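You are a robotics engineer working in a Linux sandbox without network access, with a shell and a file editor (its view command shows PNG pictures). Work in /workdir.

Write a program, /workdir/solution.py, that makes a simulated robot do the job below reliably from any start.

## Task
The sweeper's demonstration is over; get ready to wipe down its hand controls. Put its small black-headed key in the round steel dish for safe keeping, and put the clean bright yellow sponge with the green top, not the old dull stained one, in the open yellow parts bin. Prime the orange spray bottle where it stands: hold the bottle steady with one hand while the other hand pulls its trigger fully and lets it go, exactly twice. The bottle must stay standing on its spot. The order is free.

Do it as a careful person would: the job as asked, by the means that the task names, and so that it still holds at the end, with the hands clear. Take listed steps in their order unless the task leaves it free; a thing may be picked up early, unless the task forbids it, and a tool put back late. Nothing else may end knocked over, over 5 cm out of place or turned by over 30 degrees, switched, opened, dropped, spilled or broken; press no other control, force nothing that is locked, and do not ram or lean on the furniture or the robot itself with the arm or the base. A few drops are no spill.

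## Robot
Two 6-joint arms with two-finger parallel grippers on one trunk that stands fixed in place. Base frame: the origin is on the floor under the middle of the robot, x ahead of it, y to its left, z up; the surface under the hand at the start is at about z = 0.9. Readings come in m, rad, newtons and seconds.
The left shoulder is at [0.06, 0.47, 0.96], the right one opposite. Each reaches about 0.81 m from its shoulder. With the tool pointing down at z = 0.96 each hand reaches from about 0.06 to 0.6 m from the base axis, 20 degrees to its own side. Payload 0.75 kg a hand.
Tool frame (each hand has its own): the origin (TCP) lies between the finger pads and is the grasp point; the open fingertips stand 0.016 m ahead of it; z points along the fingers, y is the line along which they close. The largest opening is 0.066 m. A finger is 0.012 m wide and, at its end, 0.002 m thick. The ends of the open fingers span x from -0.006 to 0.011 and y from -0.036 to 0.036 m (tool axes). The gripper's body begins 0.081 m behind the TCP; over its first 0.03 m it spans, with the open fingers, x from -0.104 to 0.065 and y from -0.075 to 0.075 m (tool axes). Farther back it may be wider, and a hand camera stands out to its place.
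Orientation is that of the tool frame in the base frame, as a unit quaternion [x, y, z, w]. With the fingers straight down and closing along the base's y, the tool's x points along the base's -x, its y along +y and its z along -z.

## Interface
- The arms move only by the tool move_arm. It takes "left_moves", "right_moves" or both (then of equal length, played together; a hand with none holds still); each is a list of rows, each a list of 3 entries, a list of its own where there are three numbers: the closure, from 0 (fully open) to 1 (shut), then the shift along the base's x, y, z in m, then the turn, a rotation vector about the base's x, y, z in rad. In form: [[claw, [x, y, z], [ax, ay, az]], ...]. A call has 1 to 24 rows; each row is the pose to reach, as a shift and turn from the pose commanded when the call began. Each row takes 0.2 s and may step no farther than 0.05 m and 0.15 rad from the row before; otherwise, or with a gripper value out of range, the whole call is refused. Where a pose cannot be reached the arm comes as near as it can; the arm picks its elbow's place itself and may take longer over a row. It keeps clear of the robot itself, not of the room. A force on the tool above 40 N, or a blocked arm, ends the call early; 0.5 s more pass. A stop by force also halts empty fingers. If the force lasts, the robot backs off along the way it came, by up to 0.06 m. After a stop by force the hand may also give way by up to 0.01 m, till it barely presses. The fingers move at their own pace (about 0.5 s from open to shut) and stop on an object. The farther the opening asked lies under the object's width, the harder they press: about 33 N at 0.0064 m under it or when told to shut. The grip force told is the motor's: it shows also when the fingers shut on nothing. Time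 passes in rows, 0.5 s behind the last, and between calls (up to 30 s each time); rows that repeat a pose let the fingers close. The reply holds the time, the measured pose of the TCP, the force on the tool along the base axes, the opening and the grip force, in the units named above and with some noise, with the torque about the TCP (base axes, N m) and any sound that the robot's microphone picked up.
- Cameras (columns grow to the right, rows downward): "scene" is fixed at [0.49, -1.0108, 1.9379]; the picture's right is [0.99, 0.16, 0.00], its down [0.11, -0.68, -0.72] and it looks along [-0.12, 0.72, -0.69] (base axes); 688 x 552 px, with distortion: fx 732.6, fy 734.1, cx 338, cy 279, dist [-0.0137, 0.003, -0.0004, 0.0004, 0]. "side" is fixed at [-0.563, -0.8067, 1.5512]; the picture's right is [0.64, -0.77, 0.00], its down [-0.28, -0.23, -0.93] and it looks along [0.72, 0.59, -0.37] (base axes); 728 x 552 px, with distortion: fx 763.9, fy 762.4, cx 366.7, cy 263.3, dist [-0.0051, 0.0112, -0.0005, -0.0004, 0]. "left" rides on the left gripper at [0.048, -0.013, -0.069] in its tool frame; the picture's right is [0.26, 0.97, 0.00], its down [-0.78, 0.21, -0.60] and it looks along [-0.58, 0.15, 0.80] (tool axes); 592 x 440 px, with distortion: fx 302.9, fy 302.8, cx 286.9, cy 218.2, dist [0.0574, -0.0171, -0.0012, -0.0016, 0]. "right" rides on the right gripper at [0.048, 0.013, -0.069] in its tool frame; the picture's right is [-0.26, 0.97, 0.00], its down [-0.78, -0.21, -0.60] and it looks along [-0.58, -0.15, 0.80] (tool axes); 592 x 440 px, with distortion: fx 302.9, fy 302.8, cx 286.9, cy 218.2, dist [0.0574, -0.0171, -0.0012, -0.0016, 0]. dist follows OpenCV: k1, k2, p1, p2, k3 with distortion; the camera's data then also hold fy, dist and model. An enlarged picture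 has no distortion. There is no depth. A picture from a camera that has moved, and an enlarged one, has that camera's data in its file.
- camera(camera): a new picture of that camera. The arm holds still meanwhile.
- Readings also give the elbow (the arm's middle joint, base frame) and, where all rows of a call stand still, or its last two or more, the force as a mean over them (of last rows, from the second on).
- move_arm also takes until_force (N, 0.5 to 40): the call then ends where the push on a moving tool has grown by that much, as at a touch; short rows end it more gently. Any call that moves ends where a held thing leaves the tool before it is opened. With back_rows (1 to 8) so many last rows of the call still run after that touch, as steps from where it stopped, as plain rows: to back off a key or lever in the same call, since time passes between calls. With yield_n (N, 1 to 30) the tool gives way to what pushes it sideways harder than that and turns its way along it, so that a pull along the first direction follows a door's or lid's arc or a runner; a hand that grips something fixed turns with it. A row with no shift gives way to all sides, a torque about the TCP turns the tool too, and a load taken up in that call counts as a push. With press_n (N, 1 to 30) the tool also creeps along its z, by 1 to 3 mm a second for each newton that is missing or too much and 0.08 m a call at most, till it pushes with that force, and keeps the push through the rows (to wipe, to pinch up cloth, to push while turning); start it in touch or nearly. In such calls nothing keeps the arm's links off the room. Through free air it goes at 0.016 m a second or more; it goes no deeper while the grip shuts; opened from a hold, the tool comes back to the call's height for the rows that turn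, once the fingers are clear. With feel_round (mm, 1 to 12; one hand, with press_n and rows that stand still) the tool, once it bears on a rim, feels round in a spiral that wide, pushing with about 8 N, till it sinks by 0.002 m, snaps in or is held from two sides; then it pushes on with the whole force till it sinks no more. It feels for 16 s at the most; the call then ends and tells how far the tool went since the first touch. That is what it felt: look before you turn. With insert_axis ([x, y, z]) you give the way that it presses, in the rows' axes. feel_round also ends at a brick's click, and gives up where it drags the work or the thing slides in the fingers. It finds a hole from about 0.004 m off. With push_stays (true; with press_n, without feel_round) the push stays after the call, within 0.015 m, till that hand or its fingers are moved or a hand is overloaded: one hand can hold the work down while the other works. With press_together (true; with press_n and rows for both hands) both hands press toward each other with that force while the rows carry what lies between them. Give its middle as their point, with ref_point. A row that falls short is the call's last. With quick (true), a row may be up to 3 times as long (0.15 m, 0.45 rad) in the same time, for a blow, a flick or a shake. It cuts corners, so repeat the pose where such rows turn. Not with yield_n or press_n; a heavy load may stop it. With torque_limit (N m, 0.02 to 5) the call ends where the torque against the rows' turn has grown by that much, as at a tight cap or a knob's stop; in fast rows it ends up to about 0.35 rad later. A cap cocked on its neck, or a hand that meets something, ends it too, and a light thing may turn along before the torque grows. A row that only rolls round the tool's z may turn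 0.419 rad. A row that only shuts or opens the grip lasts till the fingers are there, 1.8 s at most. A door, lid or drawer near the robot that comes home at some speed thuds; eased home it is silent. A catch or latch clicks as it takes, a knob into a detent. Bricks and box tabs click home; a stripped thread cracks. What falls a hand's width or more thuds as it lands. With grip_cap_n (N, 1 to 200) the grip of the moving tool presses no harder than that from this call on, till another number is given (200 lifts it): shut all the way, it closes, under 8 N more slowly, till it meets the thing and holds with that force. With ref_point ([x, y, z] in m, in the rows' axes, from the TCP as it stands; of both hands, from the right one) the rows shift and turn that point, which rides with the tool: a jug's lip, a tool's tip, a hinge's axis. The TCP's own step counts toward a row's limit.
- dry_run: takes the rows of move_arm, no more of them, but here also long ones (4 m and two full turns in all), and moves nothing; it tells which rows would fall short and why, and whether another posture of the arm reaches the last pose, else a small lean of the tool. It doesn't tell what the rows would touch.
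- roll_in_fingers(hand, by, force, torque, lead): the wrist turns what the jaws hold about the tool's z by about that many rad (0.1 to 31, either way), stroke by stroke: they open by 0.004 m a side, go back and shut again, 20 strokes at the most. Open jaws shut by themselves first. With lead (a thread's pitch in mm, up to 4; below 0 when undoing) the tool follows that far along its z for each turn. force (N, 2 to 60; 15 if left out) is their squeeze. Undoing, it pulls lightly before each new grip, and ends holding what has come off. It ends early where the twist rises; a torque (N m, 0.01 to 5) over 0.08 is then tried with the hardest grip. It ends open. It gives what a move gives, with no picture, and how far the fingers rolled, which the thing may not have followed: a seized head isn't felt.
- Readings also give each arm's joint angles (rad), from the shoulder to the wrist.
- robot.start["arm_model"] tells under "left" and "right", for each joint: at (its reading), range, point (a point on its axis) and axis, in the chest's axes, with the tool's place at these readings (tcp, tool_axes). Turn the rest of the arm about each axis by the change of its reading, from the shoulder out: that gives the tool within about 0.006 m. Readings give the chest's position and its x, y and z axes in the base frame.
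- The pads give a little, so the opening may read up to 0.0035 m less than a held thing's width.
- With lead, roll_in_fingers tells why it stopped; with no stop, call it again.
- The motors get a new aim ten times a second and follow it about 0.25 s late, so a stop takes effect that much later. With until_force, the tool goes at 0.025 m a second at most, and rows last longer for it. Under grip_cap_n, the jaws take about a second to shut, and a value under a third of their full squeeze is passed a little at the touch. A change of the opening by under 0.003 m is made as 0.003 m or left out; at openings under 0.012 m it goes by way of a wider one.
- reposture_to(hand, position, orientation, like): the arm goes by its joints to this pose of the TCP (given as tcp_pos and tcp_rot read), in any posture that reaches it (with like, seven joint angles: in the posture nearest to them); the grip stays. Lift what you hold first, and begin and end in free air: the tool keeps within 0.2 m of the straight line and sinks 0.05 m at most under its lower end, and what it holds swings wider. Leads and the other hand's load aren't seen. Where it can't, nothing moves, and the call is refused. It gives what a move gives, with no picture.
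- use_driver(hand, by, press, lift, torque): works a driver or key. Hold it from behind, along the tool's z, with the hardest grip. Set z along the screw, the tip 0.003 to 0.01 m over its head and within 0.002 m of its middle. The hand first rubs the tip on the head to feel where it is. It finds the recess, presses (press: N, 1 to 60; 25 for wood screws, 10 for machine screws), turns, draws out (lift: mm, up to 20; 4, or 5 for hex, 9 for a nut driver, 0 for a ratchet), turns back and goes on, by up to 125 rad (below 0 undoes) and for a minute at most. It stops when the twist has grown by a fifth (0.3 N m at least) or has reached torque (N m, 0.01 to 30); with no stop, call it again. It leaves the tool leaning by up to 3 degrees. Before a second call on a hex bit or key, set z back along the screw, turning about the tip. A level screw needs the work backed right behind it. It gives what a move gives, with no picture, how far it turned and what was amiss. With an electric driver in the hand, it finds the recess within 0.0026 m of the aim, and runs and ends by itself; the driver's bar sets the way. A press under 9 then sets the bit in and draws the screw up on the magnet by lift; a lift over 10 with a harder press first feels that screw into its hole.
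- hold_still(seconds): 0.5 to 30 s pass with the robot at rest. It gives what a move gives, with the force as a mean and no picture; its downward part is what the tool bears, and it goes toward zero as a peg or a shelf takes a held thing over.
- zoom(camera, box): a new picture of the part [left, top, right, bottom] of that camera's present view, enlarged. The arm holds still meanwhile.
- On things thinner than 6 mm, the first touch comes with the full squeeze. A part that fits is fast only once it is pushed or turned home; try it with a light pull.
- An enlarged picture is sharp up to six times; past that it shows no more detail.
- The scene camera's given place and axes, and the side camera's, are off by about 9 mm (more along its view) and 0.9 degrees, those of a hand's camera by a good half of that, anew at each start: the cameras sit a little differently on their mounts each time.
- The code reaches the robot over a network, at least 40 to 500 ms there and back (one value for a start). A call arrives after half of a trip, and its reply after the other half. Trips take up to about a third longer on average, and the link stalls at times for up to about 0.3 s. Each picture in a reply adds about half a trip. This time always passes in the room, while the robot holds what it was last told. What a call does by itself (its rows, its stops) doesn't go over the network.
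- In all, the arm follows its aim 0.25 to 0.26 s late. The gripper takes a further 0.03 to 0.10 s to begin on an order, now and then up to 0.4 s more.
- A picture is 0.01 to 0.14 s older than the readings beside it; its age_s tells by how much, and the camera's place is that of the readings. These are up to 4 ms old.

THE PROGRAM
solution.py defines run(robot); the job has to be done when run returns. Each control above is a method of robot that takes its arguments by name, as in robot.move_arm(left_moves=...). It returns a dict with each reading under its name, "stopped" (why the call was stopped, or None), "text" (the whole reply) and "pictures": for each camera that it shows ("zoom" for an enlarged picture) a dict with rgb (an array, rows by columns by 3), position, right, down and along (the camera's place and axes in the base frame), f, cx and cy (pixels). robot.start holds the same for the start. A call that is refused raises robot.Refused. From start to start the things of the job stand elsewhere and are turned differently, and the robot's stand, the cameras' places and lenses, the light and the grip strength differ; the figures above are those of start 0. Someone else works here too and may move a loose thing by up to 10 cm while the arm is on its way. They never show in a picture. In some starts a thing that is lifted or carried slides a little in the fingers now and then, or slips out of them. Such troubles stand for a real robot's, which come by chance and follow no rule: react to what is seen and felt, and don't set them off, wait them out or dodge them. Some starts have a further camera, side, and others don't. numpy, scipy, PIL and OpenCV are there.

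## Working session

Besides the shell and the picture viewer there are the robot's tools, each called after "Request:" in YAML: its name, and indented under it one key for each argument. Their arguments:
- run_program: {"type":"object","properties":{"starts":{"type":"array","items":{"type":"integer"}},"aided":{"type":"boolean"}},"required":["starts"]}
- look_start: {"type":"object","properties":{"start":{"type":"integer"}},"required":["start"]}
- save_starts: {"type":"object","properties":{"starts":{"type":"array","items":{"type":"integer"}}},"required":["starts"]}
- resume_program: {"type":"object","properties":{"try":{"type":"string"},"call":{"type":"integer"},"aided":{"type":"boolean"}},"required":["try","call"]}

Start 0 reads:
clock: 0.0
left_tcp_pos: [0.3, 0.47, 1.1578]
left_tcp_rot: [0.0, 1.0, 0.001, -0.004]
left_force: [0.0, 0.3, -0.1]
left_torque: [-0.01, 0.0, 0.0]
left_gripper_width: 0.066
left_grip_force: 0.1
left_joint angles: [0.002, -0.337, 0.0, 1.587, -0.002, 1.901, 0.0]
left_elbow: [0.017, 0.4702, 1.2627]
right_tcp_pos: [0.3006, -0.4703, 1.1582]
right_tcp_rot: [-0.001, 1.0, -0.001, -0.004]
right_force: [0.4, 0.1, -0.5]
right_torque: [-0.07, 0.02, 0.02]
right_gripper_width: 0.066
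right_grip_force: 0.1
right_joint angles: [0.0, -0.335, 0.0, 1.585, -0.002, 1.901, -0.003]
right_elbow: [0.0178, -0.47, 1.2631]
chest position: [0.0001, 0.0003, 0.96]
chest axes: [[1.0, 0.0, 0.0], [0.0, 1.0, 0.0], [0.0, 0.0, 1.0]]
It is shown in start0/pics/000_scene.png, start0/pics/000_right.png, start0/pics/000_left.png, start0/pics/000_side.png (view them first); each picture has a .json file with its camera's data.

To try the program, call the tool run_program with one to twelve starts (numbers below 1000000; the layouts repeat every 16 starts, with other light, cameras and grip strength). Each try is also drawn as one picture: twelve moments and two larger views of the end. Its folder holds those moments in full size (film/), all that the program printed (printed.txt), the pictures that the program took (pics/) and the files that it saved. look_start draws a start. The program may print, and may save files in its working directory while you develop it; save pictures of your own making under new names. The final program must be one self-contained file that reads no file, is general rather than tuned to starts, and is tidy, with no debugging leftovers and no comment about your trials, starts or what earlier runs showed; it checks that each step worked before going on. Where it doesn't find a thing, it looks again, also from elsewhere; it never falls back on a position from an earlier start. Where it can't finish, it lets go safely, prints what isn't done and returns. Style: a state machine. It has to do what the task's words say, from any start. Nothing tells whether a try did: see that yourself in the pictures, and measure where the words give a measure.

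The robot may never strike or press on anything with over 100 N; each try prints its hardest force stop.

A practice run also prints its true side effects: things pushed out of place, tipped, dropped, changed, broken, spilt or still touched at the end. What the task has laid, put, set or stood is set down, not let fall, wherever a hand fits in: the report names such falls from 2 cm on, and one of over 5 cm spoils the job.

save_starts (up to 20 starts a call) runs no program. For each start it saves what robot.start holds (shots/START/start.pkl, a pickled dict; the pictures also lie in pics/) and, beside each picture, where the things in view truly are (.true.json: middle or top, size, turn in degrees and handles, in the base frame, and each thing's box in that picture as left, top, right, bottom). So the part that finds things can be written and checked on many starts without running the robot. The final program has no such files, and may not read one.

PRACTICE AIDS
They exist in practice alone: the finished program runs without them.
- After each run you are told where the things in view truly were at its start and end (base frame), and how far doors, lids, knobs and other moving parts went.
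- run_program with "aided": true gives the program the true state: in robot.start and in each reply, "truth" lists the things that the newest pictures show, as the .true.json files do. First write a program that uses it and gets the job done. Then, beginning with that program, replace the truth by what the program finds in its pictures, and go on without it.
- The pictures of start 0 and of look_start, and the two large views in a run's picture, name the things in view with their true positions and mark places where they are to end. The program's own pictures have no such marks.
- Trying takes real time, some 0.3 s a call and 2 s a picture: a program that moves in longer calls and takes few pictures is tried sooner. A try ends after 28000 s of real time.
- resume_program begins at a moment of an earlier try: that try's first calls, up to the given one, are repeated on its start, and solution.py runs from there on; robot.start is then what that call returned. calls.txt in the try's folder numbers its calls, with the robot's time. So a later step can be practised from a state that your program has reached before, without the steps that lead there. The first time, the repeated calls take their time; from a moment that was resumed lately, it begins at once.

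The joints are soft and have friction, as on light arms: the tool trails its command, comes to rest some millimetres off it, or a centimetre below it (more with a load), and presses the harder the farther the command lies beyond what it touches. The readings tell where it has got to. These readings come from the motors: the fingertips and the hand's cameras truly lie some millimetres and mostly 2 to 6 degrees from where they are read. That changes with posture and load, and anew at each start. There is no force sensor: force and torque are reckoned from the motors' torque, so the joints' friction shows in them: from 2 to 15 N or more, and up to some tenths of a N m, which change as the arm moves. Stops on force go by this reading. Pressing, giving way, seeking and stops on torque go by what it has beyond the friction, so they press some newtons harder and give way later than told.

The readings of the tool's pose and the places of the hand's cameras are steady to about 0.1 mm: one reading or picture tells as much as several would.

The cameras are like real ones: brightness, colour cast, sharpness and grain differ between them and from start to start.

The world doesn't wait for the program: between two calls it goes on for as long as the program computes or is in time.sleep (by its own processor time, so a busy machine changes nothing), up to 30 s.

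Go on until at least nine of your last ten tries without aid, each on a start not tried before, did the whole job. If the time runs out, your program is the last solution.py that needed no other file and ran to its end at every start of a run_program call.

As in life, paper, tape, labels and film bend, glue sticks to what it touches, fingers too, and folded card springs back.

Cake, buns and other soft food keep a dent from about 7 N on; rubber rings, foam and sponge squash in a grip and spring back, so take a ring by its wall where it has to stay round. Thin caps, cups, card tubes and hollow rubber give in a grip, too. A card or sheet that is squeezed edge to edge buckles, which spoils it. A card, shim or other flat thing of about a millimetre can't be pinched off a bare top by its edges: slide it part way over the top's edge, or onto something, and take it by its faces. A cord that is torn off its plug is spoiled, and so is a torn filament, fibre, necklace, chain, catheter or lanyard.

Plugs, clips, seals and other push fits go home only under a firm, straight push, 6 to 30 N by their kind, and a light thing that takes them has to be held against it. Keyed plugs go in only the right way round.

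```bash
cd /workdir; ls -laR . | head -60; cat start0/pics/*.json; nproc; free -g; python3 -c "import cv2, scipy, numpy; print(cv2.__version__, scipy.__version__, numpy.__version__)"
```

```text
.:
total 16
drwxr-xr-x  4 agent agent 4096 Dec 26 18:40 .
drwxr-xr-x 22 root  root  4096 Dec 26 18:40 ..
drwxr-xr-x  2 agent agent 4096 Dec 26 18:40 pics
drwxr-xr-x  3 agent agent 4096 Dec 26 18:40 start0

./pics:
total 8
drwxr-xr-x 2 agent agent 4096 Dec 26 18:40 .
drwxr-xr-x 4 agent agent 4096 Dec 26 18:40 ..

./start0:
total 12
drwxr-xr-x 3 agent agent 4096 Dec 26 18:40 .
drwxr-xr-x 4 agent agent 4096 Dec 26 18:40 ..
drwxr-xr-x 2 agent agent 4096 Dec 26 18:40 pics

./start0/pics:
total 1796
drwxr-xr-x 2 agent agent   4096 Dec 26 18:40 .
drwxr-xr-x 3 agent agent   4096 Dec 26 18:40 ..
-rw-r--r-- 1 agent agent    277 Jan  1  1970 000_left.json
-rw-r--r-- 1 agent agent 377488 Jan  1  1970 000_left.png
-rw-r--r-- 1 agent agent    280 Jan  1  1970 000_right.json
-rw-r--r-- 1 agent agent 277490 Jan  1  1970 000_right.png
-rw-r--r-- 1 agent agent    272 Jan  1  1970 000_scene.json
-rw-r--r-- 1 agent agent 558463 Jan  1  1970 000_scene.png
-rw-r--r-- 1 agent agent    279 Jan  1  1970 000_side.json
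-rw-r--r-- 1 agent agent 590982 Jan  1  1970 000_side.png
{"position": [0.2526, 0.4568, 1.2267], "right": [-0.2568, 0.9665, 0.0044], "down": [0.7809, 0.2047, 0.5901], "along": [0.5694, 0.155, -0.8073], "f": 302.9, "cx": 286.9, "cy": 218.2, "fy": 302.8, "dist": [0.0574, -0.0171, -0.0012, -0.0016, 0], "model": "radial", "age_s": 0.082}{"position": [0.2536, -0.4577, 1.2275], "right": [0.2541, 0.9672, -0.0043], "down": [0.7809, -0.2025, 0.591], "along": [0.5707, -0.1535, -0.8066], "f": 302.9, "cx": 286.9, "cy": 218.2, "fy": 302.8, "dist": [0.0574, -0.0171, -0.0012, -0.0016, 0], "model": "radial", "age_s": 0.092}{"position": [0.49, -1.0108, 1.9379], "right": [0.9872, 0.1596, 0.0], "down": [0.1099, -0.6799, -0.725], "along": [-0.1157, 0.7158, -0.6887], "f": 732.6, "cx": 338.0, "cy": 279.0, "fy": 734.1, "dist": [-0.0137, 0.003, -0.0004, 0.0004, 0], "model": "radial", "age_s": 0.09}{"position": [-0.563, -0.8067, 1.5512], "right": [0.6388, -0.7694, 0.0], "down": [-0.2821, -0.2342, -0.9304], "along": [0.7158, 0.5943, -0.3666], "f": 763.9, "cx": 366.7, "cy": 263.3, "fy": 762.4, "dist": [-0.0051, 0.0112, -0.0005, -0.0004, 0], "model": "radial", "age_s": 0.094}2
               total        used        free      shared  buff/cache   available
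Mem:               3           0           3           0           0           3
Swap:              0           0           0
4.12.0 1.16.1 2.3.5
```

View /workdir/start0/pics/000_scene.png

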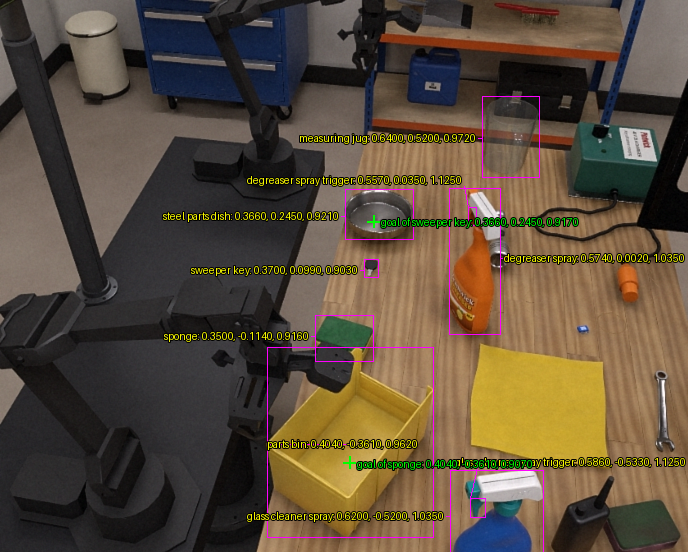

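View /workdir/start0/pics/000_side.png

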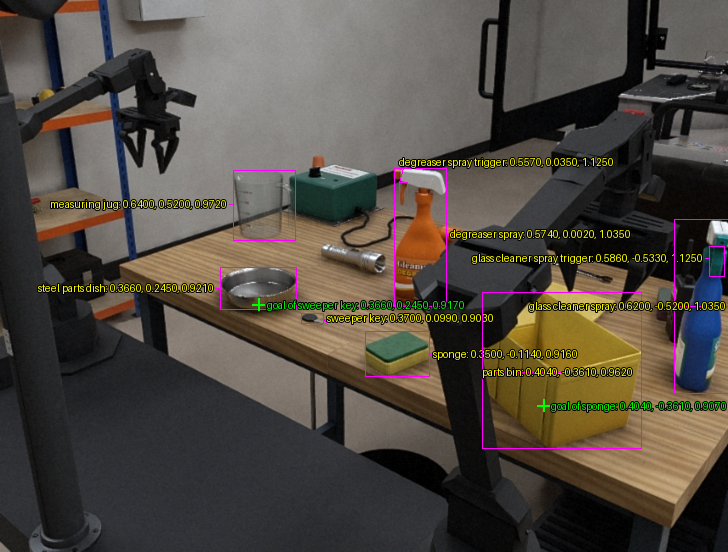

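View /workdir/start0/pics/000_left.png

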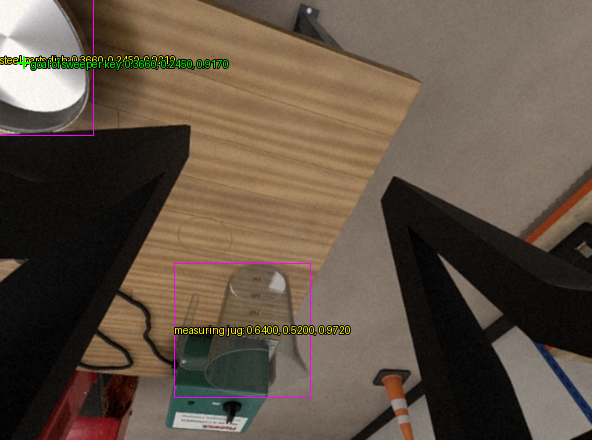

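View /workdir/start0/pics/000_right.png

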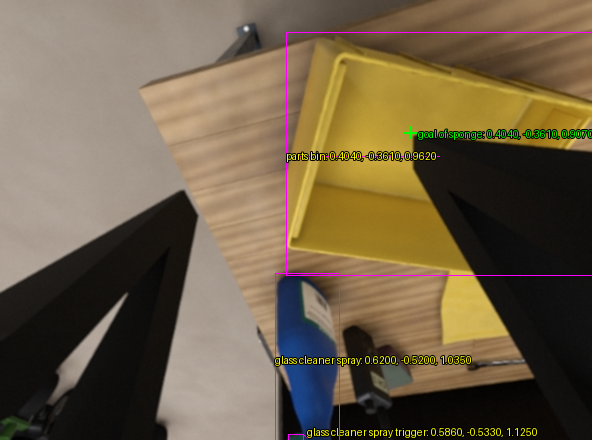

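Request:
save_starts:
  starts: [0,1,2,3,4,5,6,7,8,9,10,11,12,13,14,15]

```text
shots/0: start.pkl, pics/000_scene.true.json, pics/000_right.true.json, pics/000_left.true.json, pics/000_side.true.json
shots/1: start.pkl, pics/000_scene.true.json, pics/000_right.true.json, pics/000_left.true.json, pics/000_side.true.json
shots/2: start.pkl, pics/000_scene.true.json, pics/000_right.true.json, pics/000_left.true.json, pics/000_side.true.json
shots/3: start.pkl, pics/000_scene.true.json, pics/000_right.true.json, pics/000_left.true.json, pics/000_side.true.json
shots/4: start.pkl, pics/000_scene.true.json, pics/000_right.true.json, pics/000_left.true.json, pics/000_side.true.json
shots/5: start.pkl, pics/000_scene.true.json, pics/000_right.true.json, pics/000_left.true.json, pics/000_side.true.json
shots/6: start.pkl, pics/000_scene.true.json, pics/000_right.true.json, pics/000_left.true.json, pics/000_side.true.json
shots/7: start.pkl, pics/000_scene.true.json, pics/000_right.true.json, pics/000_left.true.json, pics/000_side.true.json
shots/8: start.pkl, pics/000_scene.true.json, pics/000_right.true.json, pics/000_left.true.json, pics/000_side.true.json
shots/9: start.pkl, pics/000_scene.true.json, pics/000_right.true.json, pics/000_left.true.json, pics/000_side.true.json
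shots/10: start.pkl, pics/000_scene.true.json, pics/000_right.true.json, pics/000_left.true.json, pics/000_side.true.json
shots/11: start.pkl, pics/000_scene.true.json, pics/000_right.true.json, pics/000_left.true.json, pics/000_side.true.json
shots/12: start.pkl, pics/000_scene.true.json, pics/000_right.true.json, pics/000_left.true.json, pics/000_side.true.json
shots/13: start.pkl, pics/000_scene.true.json, pics/000_right.true.json, pics/000_left.true.json, pics/000_side.true.json
shots/14: start.pkl, pics/000_scene.true.json, pics/000_right.true.json, pics/000_left.true.json, pics/000_side.true.json
shots/15: start.pkl, pics/000_scene.true.json, pics/000_right.true.json, pics/000_left.true.json, pics/000_side.true.json
```

```bash
cd /workdir; ls -R shots/0 shots/1; cat shots/0/pics/000_scene.true.json; echo; python3 -c "
import pickle,numpy as np
d=pickle.load(open('shots/0/start.pkl','rb'))
for k,v in d.items():
    if k=='pictures':
        for c,p in v.items(): print(c,{a:(b.shape if a=='rgb' else b) for a,b in p.items()})
    else: print(k,':',v)
"
```

```text
shots/0:
pics
start.pkl

shots/0/pics:
000_left.json
000_left.png
000_left.true.json
000_right.json
000_right.png
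000_right.true.json
000_scene.json
000_scene.png
000_scene.true.json
000_side.json
000_side.png
000_side.true.json

shots/1:
pics
start.pkl

shots/1/pics:
000_left.json
000_left.png
000_left.true.json
000_right.json
000_right.png
000_right.true.json
000_scene.json
000_scene.png
000_scene.true.json
000_side.json
000_side.png
000_side.true.json
{"time_s": 0.0, "things": [{"name": "sweeper key", "centre": [0.37, 0.099, 0.903], "size": [0.026, 0.006, 0.05], "yaw": -180.0, "tilt": 90, "foot_top_z": [0.9, 0.906], "box": [364, 259, 378, 277]}, {"name": "steel parts dish", "centre": [0.366, 0.245, 0.921], "size": [0.15, 0.146, 0.042], "yaw": 78.0, "tilt": 0, "foot_top_z": [0.9, 0.942], "box": [345, 189, 413, 239]}, {"name": "sponge", "centre": [0.35, -0.114, 0.916], "corners": [[0.388, -0.153, 0.929], [0.4, -0.094, 0.903], [0.312, -0.075, 0.903], [0.3, -0.134, 0.903]], "top_z": 0.932, "box": [315, 315, 373, 361]}, {"name": "parts bin", "centre": [0.404, -0.361, 0.962], "size": [0.15, 0.235, 0.125], "yaw": 154.0, "tilt": 0, "foot_top_z": [0.9, 1.025], "handles": [[0.454, -0.258, 0.965]], "box": [267, 347, 433, 537]}, {"name": "degreaser spray", "centre": [0.574, 0.002, 1.035], "size": [0.111, 0.058, 0.27], "yaw": -62.0, "tilt": 0, "foot_top_z": [0.9, 1.17], "box": [449, 188, 500, 334]}, {"name": "degreaser spray trigger", "centre": [0.557, 0.035, 1.125], "handles": [[0.554, 0.041, 1.12]], "moves": "turns", "axis": [-0.89, -0.46, 0.0], "pivot": [0.559, 0.031, 1.148], "now": -0.0, "shut_open": [0.0, 20.0], "box": [468, 207, 476, 225]}, {"name": "glass cleaner spray trigger", "centre": [0.586, -0.533, 1.125], "handles": [[0.579, -0.535, 1.12]], "moves": "turns", "axis": [0.34, -0.94, 0.0], "pivot": [0.589, -0.531, 1.148], "now": -0.0, "shut_open": [0.0, 20.0], "box": [470, 498, 485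, 517]}, {"name": "glass cleaner spray", "centre": [0.62, -0.52, 1.035], "size": [0.111, 0.058, 0.27], "yaw": 20.0, "tilt": 0, "foot_top_z": [0.9, 1.17], "box": [450, 470, 543, 561]}, {"name": "measuring jug", "centre": [0.64, 0.52, 0.972], "size": [0.173, 0.12, 0.145], "yaw": -80.0, "tilt": 0, "foot_top_z": [0.9, 1.045], "handles": [[0.654, 0.441, 0.98]], "box": [482, 96, 539, 177]}]}
stopped : None
text : clock: 0.0
left_tcp_pos: [0.3, 0.47, 1.1578]
left_tcp_rot: [0.0, 1.0, 0.001, -0.004]
left_force: [0.0, 0.3, -0.1]
left_torque: [-0.01, 0.0, 0.0]
left_gripper_width: 0.066
left_grip_force: 0.1
left_joint angles: [0.002, -0.337, 0.0, 1.587, -0.002, 1.901, 0.0]
left_elbow: [0.017, 0.4702, 1.2627]
right_tcp_pos: [0.3006, -0.4703, 1.1582]
right_tcp_rot: [-0.001, 1.0, -0.001, -0.004]
right_force: [0.4, 0.1, -0.5]
right_torque: [-0.07, 0.02, 0.02]
right_gripper_width: 0.066
right_grip_force: 0.1
right_joint angles: [0.0, -0.335, 0.0, 1.585, -0.002, 1.901, -0.003]
right_elbow: [0.0178, -0.47, 1.2631]
chest position: [0.0001, 0.0003, 0.96]
chest axes: [[1.0, 0.0, 0.0], [0.0, 1.0, 0.0], [0.0, 0.0, 1.0]]
clock : 0.0
left_tcp_pos : [0.3, 0.47, 1.1578]
left_tcp_rot : [0.0, 1.0, 0.001, -0.004]
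left_force : [0.0, 0.3, -0.1]
left_torque : [-0.01, 0.0, 0.0]
left_gripper_width : 0.066
left_grip_force : 0.1
left_joint angles : [0.002, -0.337, 0.0, 1.587, -0.002, 1.901, 0.0]
left_elbow : [0.017, 0.4702, 1.2627]
right_tcp_pos : [0.3006, -0.4703, 1.1582]
right_tcp_rot : [-0.001, 1.0, -0.001, -0.004]
right_force : [0.4, 0.1, -0.5]
right_torque : [-0.07, 0.02, 0.02]
right_gripper_width : 0.066
right_grip_force : 0.1
right_joint angles : [0.0, -0.335, 0.0, 1.585, -0.002, 1.901, -0.003]
right_elbow : [0.0178, -0.47, 1.2631]
chest position : [0.0001, 0.0003, 0.96]
chest axes : [[1.0, 0.0, 0.0], [0.0, 1.0, 0.0], [0.0, 0.0, 1.0]]
scene {'position': array([ 0.49  , -1.0108,  1.9379]), 'right': array([0.9872, 0.1596, 0.    ]), 'down': array([ 0.1099, -0.6799, -0.725 ]), 'along': array([-0.1157,  0.7158, -0.6887]), 'f': 732.6, 'cx': 338.0, 'cy': 279.0, 'fy': 734.1, 'dist': array([-0.0137,  0.003 , -0.0004,  0.0004,  0.    ]), 'model': 'radial', 'age_s': 0.09, 'rgb': (552, 688, 3)}
right {'position': array([ 0.2536, -0.4577,  1.2275]), 'right': array([ 0.2541,  0.9672, -0.0043]), 'down': array([ 0.7809, -0.2025,  0.591 ]), 'along': array([ 0.5707, -0.1535, -0.8066]), 'f': 302.9, 'cx': 286.9, 'cy': 218.2, 'fy': 302.8, 'dist': array([ 0.0574, -0.0171, -0.0012, -0.0016,  0.    ]), 'model': 'radial', 'age_s': 0.092, 'rgb': (440, 592, 3)}
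left {'position': array([0.2526, 0.4568, 1.2267]), 'right': array([-0.2568,  0.9665,  0.0044]), 'down': array([0.7809, 0.2047, 0.5901]), 'along': array([ 0.5694,  0.155 , -0.8073]), 'f': 302.9, 'cx': 286.9, 'cy': 218.2, 'fy': 302.8, 'dist': array([ 0.0574, -0.0171, -0.0012, -0.0016,  0.    ]), 'model': 'radial', 'age_s': 0.082, 'rgb': (440, 592, 3)}
side {'position': array([-0.563 , -0.8067,  1.5512]), 'right': array([ 0.6388, -0.7694,  0.    ]), 'down': array([-0.2821, -0.2342, -0.9304]), 'along': array([ 0.7158,  0.5943, -0.3666]), 'f': 763.9, 'cx': 366.7, 'cy': 263.3, 'fy': 762.4, 'dist': array([-0.0051,  0.0112, -0.0005, -0.0004,  0.    ]), 'model': 'radial', 'age_s': 0.094, 'rgb': (552, 728, 3)}
arm_model : {'left': {'at': [0.00192, -0.33667, 0.0, 1.5865, -0.00227, 1.90084, 0.00087], 'range': [[-3.05433, 3.05433], [-1.81514, 1.22173], [0.0, 0.0], [0.03491, 3.10669], [-3.05433, 3.05433], [-1.8326, 2.19911], [-3.05433, 3.05433]], 'point': [[0.06, 0.47, -0.0481], [0.06, 0.47, 0.0], [0.06, 0.47, 0.0], [0.0171, 0.4701, 0.3028], [0.2069, 0.4697, 0.3659], [0.3018, 0.4695, 0.3975], [0.3008, 0.4698, 0.2928]], 'axis': [[0.0, 0.0, -1.0], [0.0019, 1.0, 0.0], [0.0, 0.0, 0.0], [0.0019, 1.0, 0.0], [-0.9489, 0.0018, -0.3155], [0.0012, 1.0, 0.0021], [0.009, -0.0021, 1.0]], 'slides': [False, False, False, False, False, False, False], 'tcp': [0.3, 0.4699, 0.1978], 'tool_axes': [[-1.0, -0.0004, 0.0082], [-0.0004, 1.0, 0.0021], [-0.0082, 0.0021, -1.0]]}, 'right': {'at': [0.00035, -0.33528, 0.0, 1.58389, -0.00244, 1.90084, -0.00279], 'range': [[-3.05433, 3.05433], [-1.81514, 1.22173], [0.0, 0.0], [0.03491, 3.10669], [-3.05433, 3.05433], [-1.8326, 2.19911], [-3.05433, 3.05433]], 'point': [[0.06, -0.47, -0.048], [0.06, -0.47, 0.0], [0.06, -0.47, 0.0], [0.0175, -0.47, 0.3029], [0.2072, -0.4699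, 0.3662], [0.3021, -0.4699, 0.3979], [0.3013, -0.4701, 0.2931]], 'axis': [[0.0, 0.0, 1.0], [-0.0004, 1.0, 0.0], [0.0, 0.0, 0.0], [-0.0004, 1.0, 0.0], [0.9485, 0.0004, 0.3166], [0.0004, 1.0, -0.0024], [-0.0078, -0.0024, -1.0]], 'slides': [False, False, False, False, False, False, False], 'tcp': [0.3006, -0.4704, 0.1981], 'tool_axes': [[-1.0, -0.0017, 0.007], [-0.0017, 1.0, -0.0024], [-0.007, -0.0024, -1.0]]}}
```

```bash
cd /workdir; cat > summ.py <<'E'
import json,pickle,glob,sys,numpy as np
for s in map(int,sys.argv[1:]):
    d=pickle.load(open(f'shots/{s}/start.pkl','rb'))
    th={}
    for f in glob.glob(f'shots/{s}/pics/*.true.json'):
        for t in json.load(open(f))['things']: th[t['name']]=t
    print('==',s,list(d['pictures']),d['pictures']['scene']['position'],d['pictures']['scene']['rgb'].shape,d['left_tcp_pos'],d['right_tcp_pos'],d['chest position'])
    for n,t in sorted(th.items()):
        print('   ',n,t['centre'],t.get('size',''),t.get('yaw',''),t.get('tilt',''),t.get('foot_top_z',''),t.get('corners',''),t.get('handles',''))
E
python3 summ.py $(seq 0 15)
python3 -c "
from PIL import Image
for cam in ['scene','side']:
  for k in range(4):
    W=Image.new('RGB',(1480,1140))
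    for i in range(4):
        s=k*4+i
        try: W.paste(Image.open(f'shots/{s}/pics/000_{cam}.png'),((i%2)*740,(i//2)*570))
        except Exception as e: print(e)
    W.save(f'/tmp/{cam}{k}.png')
"
```

```text
== 0 ['scene', 'right', 'left', 'side'] [ 0.49   -1.0108  1.9379] (552, 688, 3) [0.3, 0.47, 1.1578] [0.3006, -0.4703, 1.1582] [0.0001, 0.0003, 0.96]
    degreaser spray [0.574, 0.002, 1.035] [0.111, 0.058, 0.27] -62.0 0 [0.9, 1.17]  
    degreaser spray trigger [0.557, 0.035, 1.125]      [[0.554, 0.041, 1.12]]
    glass cleaner spray [0.62, -0.52, 1.035] [0.111, 0.058, 0.27] 20.0 0 [0.9, 1.17]  
    glass cleaner spray trigger [0.586, -0.533, 1.125]      [[0.579, -0.535, 1.12]]
    measuring jug [0.64, 0.52, 0.972] [0.173, 0.12, 0.145] -80.0 0 [0.9, 1.045]  [[0.654, 0.441, 0.98]]
    parts bin [0.404, -0.361, 0.962] [0.15, 0.235, 0.125] 154.0 0 [0.9, 1.025]  [[0.454, -0.258, 0.965]]
    sponge [0.35, -0.114, 0.916]     [[0.388, -0.153, 0.929], [0.4, -0.094, 0.903], [0.312, -0.075, 0.903], [0.3, -0.134, 0.903]] 
    steel parts dish [0.366, 0.245, 0.921] [0.15, 0.146, 0.042] 78.0 0 [0.9, 0.942]  
    sweeper key [0.37, 0.099, 0.903] [0.026, 0.006, 0.05] -180.0 90 [0.9, 0.906]  
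== 1 ['scene', 'right', 'left', 'side'] [ 0.051  -0.5916  1.8248] (552, 688, 3) [0.3004, 0.4697, 1.1579] [0.3006, -0.4693, 1.158] [0.0003, 0.0001, 0.9601]
    degreaser spray [0.408, 0.11, 1.035] [0.111, 0.058, 0.27] -16.0 0 [0.9, 1.17]  
    degreaser spray trigger [0.372, 0.12, 1.125]      [[0.366, 0.122, 1.12]]
    glass cleaner spray [0.62, -0.42, 1.035] [0.111, 0.058, 0.27] 20.0 0 [0.9, 1.17]  
    glass cleaner spray trigger [0.586, -0.433, 1.125]      [[0.579, -0.435, 1.12]]
    measuring jug [0.64, 0.62, 0.972] [0.173, 0.12, 0.145] -80.0 0 [0.9, 1.045]  [[0.654, 0.541, 0.98]]
    parts bin [0.413, -0.301, 0.962] [0.15, 0.235, 0.125] -3.0 0 [0.9, 1.025]  [[0.407, -0.415, 0.965]]
    sponge [0.515, -0.085, 0.916]     [[0.524, -0.138, 0.903], [0.568, -0.097, 0.917], [0.506, -0.032, 0.929], [0.462, -0.073, 0.917]] 
    steel parts dish [0.463, 0.348, 0.921] [0.15, 0.146, 0.042] -165.0 0 [0.9, 0.942]  
    sweeper key [0.37, 0.199, 0.903] [0.026, 0.006, 0.05] -180.0 90 [0.9, 0.906]  
    torch [0.63, 0.33, 0.922] [0.167, 0.044, 0.044] -90.0 0 [0.9, 0.944]  [[0.629, 0.353, 0.918]]
== 2 ['scene', 'right', 'left', 'side'] [0.3085 0.589  1.827 ] (552, 688, 3) [0.3007, 0.4704, 1.1578] [0.3004, -0.4702, 1.1584] [-0.0002, 0.0001, 0.9599]
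    degreaser spray [0.491, 0.054, 1.035] [0.111, 0.058, 0.27] -77.0 0 [0.9, 1.17]  
    degreaser spray trigger [0.483, 0.09, 1.125]      [[0.481, 0.097, 1.12]]
    glass cleaner spray [0.62, -0.52, 1.035] [0.111, 0.058, 0.27] 20.0 0 [0.9, 1.17]  
    glass cleaner spray trigger [0.586, -0.533, 1.125]      [[0.579, -0.535, 1.12]]
    measuring jug [0.64, 0.52, 0.972] [0.173, 0.12, 0.145] -80.0 0 [0.9, 1.045]  [[0.654, 0.441, 0.98]]
    parts bin [0.413, -0.347, 0.962] [0.15, 0.235, 0.125] 70.0 0 [0.9, 1.025]  [[0.521, -0.386, 0.965]]
    sponge [0.402, -0.116, 0.916]     [[0.407, -0.17, 0.903], [0.453, -0.132, 0.903], [0.397, -0.062, 0.929], [0.351, -0.1, 0.903]] 
    steel parts dish [0.434, 0.299, 0.921] [0.15, 0.146, 0.042] 72.0 0 [0.9, 0.942]  
    sweeper key [0.37, 0.099, 0.903] [0.026, 0.006, 0.05] -180.0 90 [0.9, 0.906]  
== 3 ['scene', 'right', 'left', 'side'] [ 0.7584 -0.5751  1.8479] (552, 688, 3) [0.3003, 0.47, 1.1586] [0.3007, -0.4697, 1.1586] [0.0001, -0.0001, 0.9599]
    degreaser spray [0.553, 0.029, 1.035] [0.111, 0.058, 0.27] -155.0 0 [0.9, 1.17]  
    degreaser spray trigger [0.586, 0.045, 1.125]      [[0.593, 0.048, 1.12]]
    glass cleaner spray trigger [0.686, -0.533, 1.125]      [[0.679, -0.535, 1.12]]
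    parts bin [0.508, -0.399, 0.962] [0.15, 0.235, 0.125] -160.0 0 [0.9, 1.025]  [[0.469, -0.291, 0.965]]
    sponge [0.588, -0.168, 0.916]     [[0.607, -0.218, 0.917], [0.642, -0.169, 0.903], [0.568, -0.118, 0.903], [0.534, -0.167, 0.903]] 
    steel parts dish [0.512, 0.304, 0.921] [0.15, 0.146, 0.042] 32.0 0 [0.9, 0.942]  
    sweeper key [0.47, 0.099, 0.903] [0.026, 0.006, 0.05] -180.0 90 [0.9, 0.906]  
== 4 ['scene', 'right', 'left', 'side'] [1.1657 0.3546 1.6135] (552, 688, 3) [0.3002, 0.4703, 1.1585] [0.3005, -0.4704, 1.1583] [-0.0001, -0.0001, 0.96]
    degreaser spray [0.546, -0.064, 1.035] [0.111, 0.058, 0.27] -176.0 0 [0.9, 1.17]  
    degreaser spray trigger [0.583, -0.062, 1.125]      [[0.59, -0.061, 1.12]]
    glass cleaner spray trigger [0.686, -0.533, 1.125]      [[0.679, -0.535, 1.12]]
    parts bin [0.489, -0.411, 0.962] [0.15, 0.235, 0.125] -40.0 0 [0.9, 1.025]  [[0.415, -0.499, 0.965]]
    sponge [0.593, -0.181, 0.916]     [[0.593, -0.235, 0.903], [0.643, -0.201, 0.903], [0.593, -0.127, 0.917], [0.543, -0.161, 0.903]] 
    steel parts dish [0.518, 0.282, 0.921] [0.15, 0.146, 0.042] -136.0 0 [0.9, 0.942]  
    sweeper key [0.47, 0.099, 0.903] [0.026, 0.006, 0.05] -180.0 90 [0.9, 0.906]  
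== 5 ['scene', 'right', 'left', 'side'] [1.0394 0.467  1.7313] (552, 688, 3) [0.3003, 0.4698, 1.1574] [0.3004, -0.4704, 1.1584] [-0.0, 0.0001, 0.96]
    degreaser spray [0.547, 0.051, 1.035] [0.111, 0.058, 0.27] 120.0 0 [0.9, 1.17]  
    degreaser spray trigger [0.565, 0.019, 1.125]      [[0.569, 0.013, 1.12]]
    glass cleaner spray trigger [0.686, -0.483, 1.125]      [[0.679, -0.485, 1.12]]
    parts bin [0.556, -0.416, 0.962] [0.15, 0.235, 0.125] -173.0 0 [0.9, 1.025]  [[0.542, -0.302, 0.965]]
    sponge [0.474, -0.203, 0.916]     [[0.478, -0.257, 0.929], [0.525, -0.22, 0.903], [0.47, -0.149, 0.903], [0.423, -0.186, 0.917]] 
    steel parts dish [0.556, 0.337, 0.921] [0.15, 0.146, 0.042] 154.0 0 [0.9, 0.942]  
    sweeper key [0.47, 0.149, 0.903] [0.026, 0.006, 0.05] -180.0 90 [0.9, 0.906]  
== 6 ['scene', 'right', 'left', 'side'] [ 0.8853 -0.4151  1.8106] (552, 688, 3) [0.3003, 0.4696, 1.158] [0.3002, -0.47, 1.1586] [0.0, 0.0001, 0.9601]
    degreaser spray [0.474, 0.035, 1.035] [0.111, 0.058, 0.27] -4.0 0 [0.9, 1.17]  
    degreaser spray trigger [0.437, 0.037, 1.125]      [[0.43, 0.038, 1.12]]
    glass cleaner spray trigger [0.686, -0.483, 1.125]      [[0.679, -0.485, 1.12]]
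    parts bin [0.51, -0.362, 0.962] [0.15, 0.235, 0.125] 95.0 0 [0.9, 1.025]  [[0.624, -0.353, 0.965]]
    sponge [0.439, -0.14, 0.916]     [[0.466, -0.187, 0.903], [0.492, -0.133, 0.903], [0.412, -0.093, 0.917], [0.386, -0.147, 0.903]] 
    steel parts dish [0.571, 0.182, 0.921] [0.15, 0.146, 0.042] 5.0 0 [0.9, 0.942]  
    sweeper key [0.47, 0.149, 0.903] [0.026, 0.006, 0.05] -180.0 90 [0.9, 0.906]  
== 7 ['scene', 'right', 'left', 'side'] [0.2736 0.5776 1.8327] (552, 688, 3) [0.2999, 0.4697, 1.1579] [0.3006, -0.4701, 1.1587] [0.0001, -0.0, 0.9601]
    degreaser spray [0.544, 0.083, 1.035] [0.111, 0.058, 0.27] 13.0 0 [0.9, 1.17]  
    degreaser spray trigger [0.508, 0.075, 1.125]      [[0.501, 0.074, 1.12]]
    glass cleaner spray [0.67, -0.42, 1.035] [0.111, 0.058, 0.27] 20.0 0 [0.9, 1.17]  
    glass cleaner spray trigger [0.636, -0.433, 1.125]      [[0.629, -0.435, 1.12]]
    parts bin [0.512, -0.345, 0.962] [0.15, 0.235, 0.125] 1.0 0 [0.9, 1.025]  [[0.513, -0.459, 0.965]]
    sponge [0.491, -0.098, 0.916]     [[0.49, -0.152, 0.917], [0.541, -0.119, 0.903], [0.492, -0.044, 0.903], [0.441, -0.077, 0.903]] 
    steel parts dish [0.521, 0.302, 0.921] [0.15, 0.146, 0.042] 3.0 0 [0.9, 0.942]  
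    sweeper key [0.42, 0.199, 0.903] [0.026, 0.006, 0.05] -180.0 90 [0.9, 0.906]  
== 8 ['scene', 'right', 'left', 'side'] [ 0.3074 -0.6011  1.8944] (552, 688, 3) [0.3003, 0.4698, 1.1582] [0.3005, -0.4701, 1.158] [-0.0001, 0.0, 0.96]
    degreaser spray [0.56, 0.01, 1.035] [0.111, 0.058, 0.27] 72.0 0 [0.9, 1.17]  
    degreaser spray trigger [0.549, -0.025, 1.125]      [[0.547, -0.032, 1.12]]
    glass cleaner spray trigger [0.736, -0.483, 1.125]      [[0.729, -0.485, 1.12]]
    parts bin [0.543, -0.396, 0.962] [0.15, 0.235, 0.125] -37.0 0 [0.9, 1.025]  [[0.474, -0.488, 0.965]]
    sponge [0.49, -0.164, 0.916]     [[0.492, -0.218, 0.903], [0.539, -0.142, 0.903], [0.488, -0.11, 0.903], [0.441, -0.186, 0.917]] 
    steel parts dish [0.562, 0.313, 0.921] [0.15, 0.146, 0.042] -66.0 0 [0.9, 0.942]  
    sweeper key [0.52, 0.149, 0.903] [0.026, 0.006, 0.05] -180.0 90 [0.9, 0.906]  
== 9 ['scene', 'right', 'left', 'side'] [ 0.7558 -0.6656  1.7036] (552, 688, 3) [0.289, 0.2053, 1.2125] [0.3006, -0.4704, 1.1582] [-0.0, 0.0001, 0.96]
    degreaser spray [0.365, 0.039, 1.035] [0.111, 0.058, 0.27] 153.0 0 [0.9, 1.17]  
    degreaser spray trigger [0.398, 0.022, 1.125]      [[0.404, 0.019, 1.12]]
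    glass cleaner spray [0.62, -0.42, 1.035] [0.111, 0.058, 0.27] 20.0 0 [0.9, 1.17]  
    glass cleaner spray trigger [0.586, -0.433, 1.125]      [[0.579, -0.435, 1.12]]
    parts bin [0.406, -0.284, 0.962] [0.15, 0.235, 0.125] 70.0 0 [0.9, 1.025]  [[0.514, -0.323, 0.965]]
    sponge [0.499, -0.07, 0.916]     [[0.515, -0.121, 0.903], [0.553, -0.075, 0.903], [0.483, -0.019, 0.917], [0.445, -0.065, 0.903]] 
    steel parts dish [0.413, 0.364, 0.921] [0.15, 0.146, 0.042] -42.0 0 [0.9, 0.942]  
    sweeper key [0.37, 0.199, 0.903] [0.026, 0.006, 0.05] -180.0 90 [0.9, 0.906]  
== 10 ['scene', 'right', 'left', 'side'] [0.9004 0.4706 1.9204] (552, 688, 3) [0.2869, 0.2084, 1.2121] [0.3009, -0.4702, 1.1587] [0.0, 0.0001, 0.9599]
    degreaser spray [0.487, 0.167, 1.035] [0.111, 0.058, 0.27] -178.0 0 [0.9, 1.17]  
    degreaser spray trigger [0.524, 0.169, 1.125]      [[0.531, 0.169, 1.12]]
    glass cleaner spray [0.67, -0.37, 1.035] [0.111, 0.058, 0.27] 20.0 0 [0.9, 1.17]  
    glass cleaner spray trigger [0.636, -0.383, 1.125]      [[0.629, -0.385, 1.12]]
    parts bin [0.445, -0.228, 0.962] [0.15, 0.235, 0.125] 87.0 0 [0.9, 1.025]  [[0.559, -0.234, 0.965]]
    sponge [0.492, -0.048, 0.916]     [[0.508, -0.1, 0.903], [0.534, -0.014, 0.903], [0.476, 0.004, 0.903], [0.45, -0.082, 0.917]] 
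    steel parts dish [0.545, 0.459, 0.921] [0.15, 0.146, 0.042] 165.0 0 [0.9, 0.942]  
    sweeper key [0.42, 0.249, 0.903] [0.026, 0.006, 0.05] -180.0 90 [0.9, 0.906]  
== 11 ['scene', 'right', 'left', 'side'] [0.8766 0.7161 1.7822] (552, 688, 3) [0.2964, 0.195, 1.2128] [0.3004, -0.4701, 1.1587] [0.0001, -0.0001, 0.9602]
    degreaser spray [0.51, 0.157, 1.035] [0.111, 0.058, 0.27] -54.0 0 [0.9, 1.17]  
    degreaser spray trigger [0.488, 0.187, 1.125]      [[0.484, 0.192, 1.12]]
    glass cleaner spray trigger [0.736, -0.383, 1.125]      [[0.729, -0.385, 1.12]]
    parts bin [0.549, -0.237, 0.962] [0.15, 0.235, 0.125] -12.0 0 [0.9, 1.025]  [[0.525, -0.349, 0.965]]
    sponge [0.546, -0.036, 0.916]     [[0.567, -0.086, 0.903], [0.584, 0.002, 0.917], [0.525, 0.014, 0.903], [0.508, -0.074, 0.903]] 
    steel parts dish [0.557, 0.464, 0.921] [0.15, 0.146, 0.042] -149.0 0 [0.9, 0.942]  
    sweeper key [0.52, 0.249, 0.903] [0.026, 0.006, 0.05] -180.0 90 [0.9, 0.906]  
== 12 ['scene', 'right', 'left', 'side'] [ 0.4491 -0.709   1.7789] (552, 688, 3) [0.3005, 0.4697, 1.1579] [0.3003, -0.4696, 1.1584] [-0.0001, -0.0001, 0.96]
    degreaser spray [0.614, 0.007, 1.035] [0.111, 0.058, 0.27] 66.0 0 [0.9, 1.17]  
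    degreaser spray trigger [0.599, -0.027, 1.125]      [[0.596, -0.033, 1.12]]
    glass cleaner spray trigger [0.686, -0.433, 1.125]      [[0.679, -0.435, 1.12]]
    parts bin [0.491, -0.364, 0.962] [0.15, 0.235, 0.125] -158.0 0 [0.9, 1.025]  [[0.448, -0.258, 0.965]]
    sponge [0.586, -0.124, 0.916]     [[0.624, -0.163, 0.917], [0.636, -0.104, 0.903], [0.548, -0.085, 0.903], [0.536, -0.144, 0.903]] 
    steel parts dish [0.585, 0.321, 0.921] [0.15, 0.146, 0.042] -169.0 0 [0.9, 0.942]  
    sweeper key [0.47, 0.199, 0.903] [0.026, 0.006, 0.05] -180.0 90 [0.9, 0.906]  
== 13 ['scene', 'right', 'left', 'side'] [ 1.0857 -0.2816  1.739 ] (552, 688, 3) [0.3005, 0.4697, 1.1583] [0.3002, -0.4703, 1.1586] [-0.0001, 0.0, 0.9598]
    degreaser spray [0.587, -0.03, 1.035] [0.111, 0.058, 0.27] -79.0 0 [0.9, 1.17]  
    degreaser spray trigger [0.58, 0.006, 1.125]      [[0.579, 0.013, 1.12]]
    glass cleaner spray [0.67, -0.47, 1.035] [0.111, 0.058, 0.27] 20.0 0 [0.9, 1.17]  
    glass cleaner spray trigger [0.636, -0.483, 1.125]      [[0.629, -0.485, 1.12]]
    measuring jug [0.69, 0.57, 0.972] [0.173, 0.12, 0.145] -80.0 0 [0.9, 1.045]  [[0.704, 0.491, 0.98]]
    parts bin [0.404, -0.375, 0.962] [0.15, 0.235, 0.125] 0.0 0 [0.9, 1.025]  [[0.405, -0.489, 0.965]]
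    sponge [0.441, -0.034, 0.916]     [[0.429, -0.087, 0.917], [0.485, -0.065, 0.903], [0.452, 0.019, 0.903], [0.397, -0.003, 0.903]] 
    steel parts dish [0.527, 0.328, 0.921] [0.15, 0.146, 0.042] -158.0 0 [0.9, 0.942]  
    sweeper key [0.42, 0.149, 0.903] [0.026, 0.006, 0.05] -180.0 90 [0.9, 0.906]  
== 14 ['scene', 'right', 'left', 'side'] [1.0958 0.3985 1.7107] (552, 688, 3) [0.3002, 0.47, 1.1578] [0.3006, -0.4701, 1.1582] [-0.0001, -0.0001, 0.96]
    degreaser spray [0.558, 0.065, 1.035] [0.111, 0.058, 0.27] -33.0 0 [0.9, 1.17]  
    degreaser spray trigger [0.527, 0.085, 1.125]      [[0.521, 0.089, 1.12]]
    glass cleaner spray trigger [0.686, -0.483, 1.125]      [[0.679, -0.485, 1.12]]
    parts bin [0.527, -0.409, 0.962] [0.15, 0.235, 0.125] 173.0 0 [0.9, 1.025]  [[0.541, -0.295, 0.965]]
    sponge [0.6, -0.136, 0.916]     [[0.587, -0.188, 0.903], [0.653, -0.128, 0.917], [0.613, -0.084, 0.903], [0.547, -0.144, 0.903]] 
    steel parts dish [0.591, 0.278, 0.921] [0.15, 0.146, 0.042] 134.0 0 [0.9, 0.942]  
    sweeper key [0.47, 0.149, 0.903] [0.026, 0.006, 0.05] -180.0 90 [0.9, 0.906]  
== 15 ['scene', 'right', 'left', 'side'] [0.7258 0.4729 1.8364] (552, 688, 3) [0.3002, 0.4696, 1.1584] [0.3004, -0.4705, 1.1586] [0.0001, 0.0, 0.96]
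    degreaser spray [0.529, 0.064, 1.035] [0.111, 0.058, 0.27] 156.0 0 [0.9, 1.17]  
    degreaser spray trigger [0.563, 0.049, 1.125]      [[0.569, 0.046, 1.12]]
    glass cleaner spray [0.67, -0.37, 1.035] [0.111, 0.058, 0.27] 20.0 0 [0.9, 1.17]  
    glass cleaner spray trigger [0.636, -0.383, 1.125]      [[0.629, -0.385, 1.12]]
    parts bin [0.421, -0.291, 0.962] [0.15, 0.235, 0.125] 170.0 0 [0.9, 1.025]  [[0.442, -0.178, 0.965]]
    sponge [0.423, -0.066, 0.916]     [[0.389, -0.108, 0.903], [0.475, -0.081, 0.903], [0.457, -0.024, 0.917], [0.371, -0.051, 0.929]] 
    steel parts dish [0.526, 0.262, 0.921] [0.15, 0.146, 0.042] 91.0 0 [0.9, 0.942]  
    sweeper key [0.42, 0.249, 0.903] [0.026, 0.006, 0.05] -180.0 90 [0.9, 0.906]  
```

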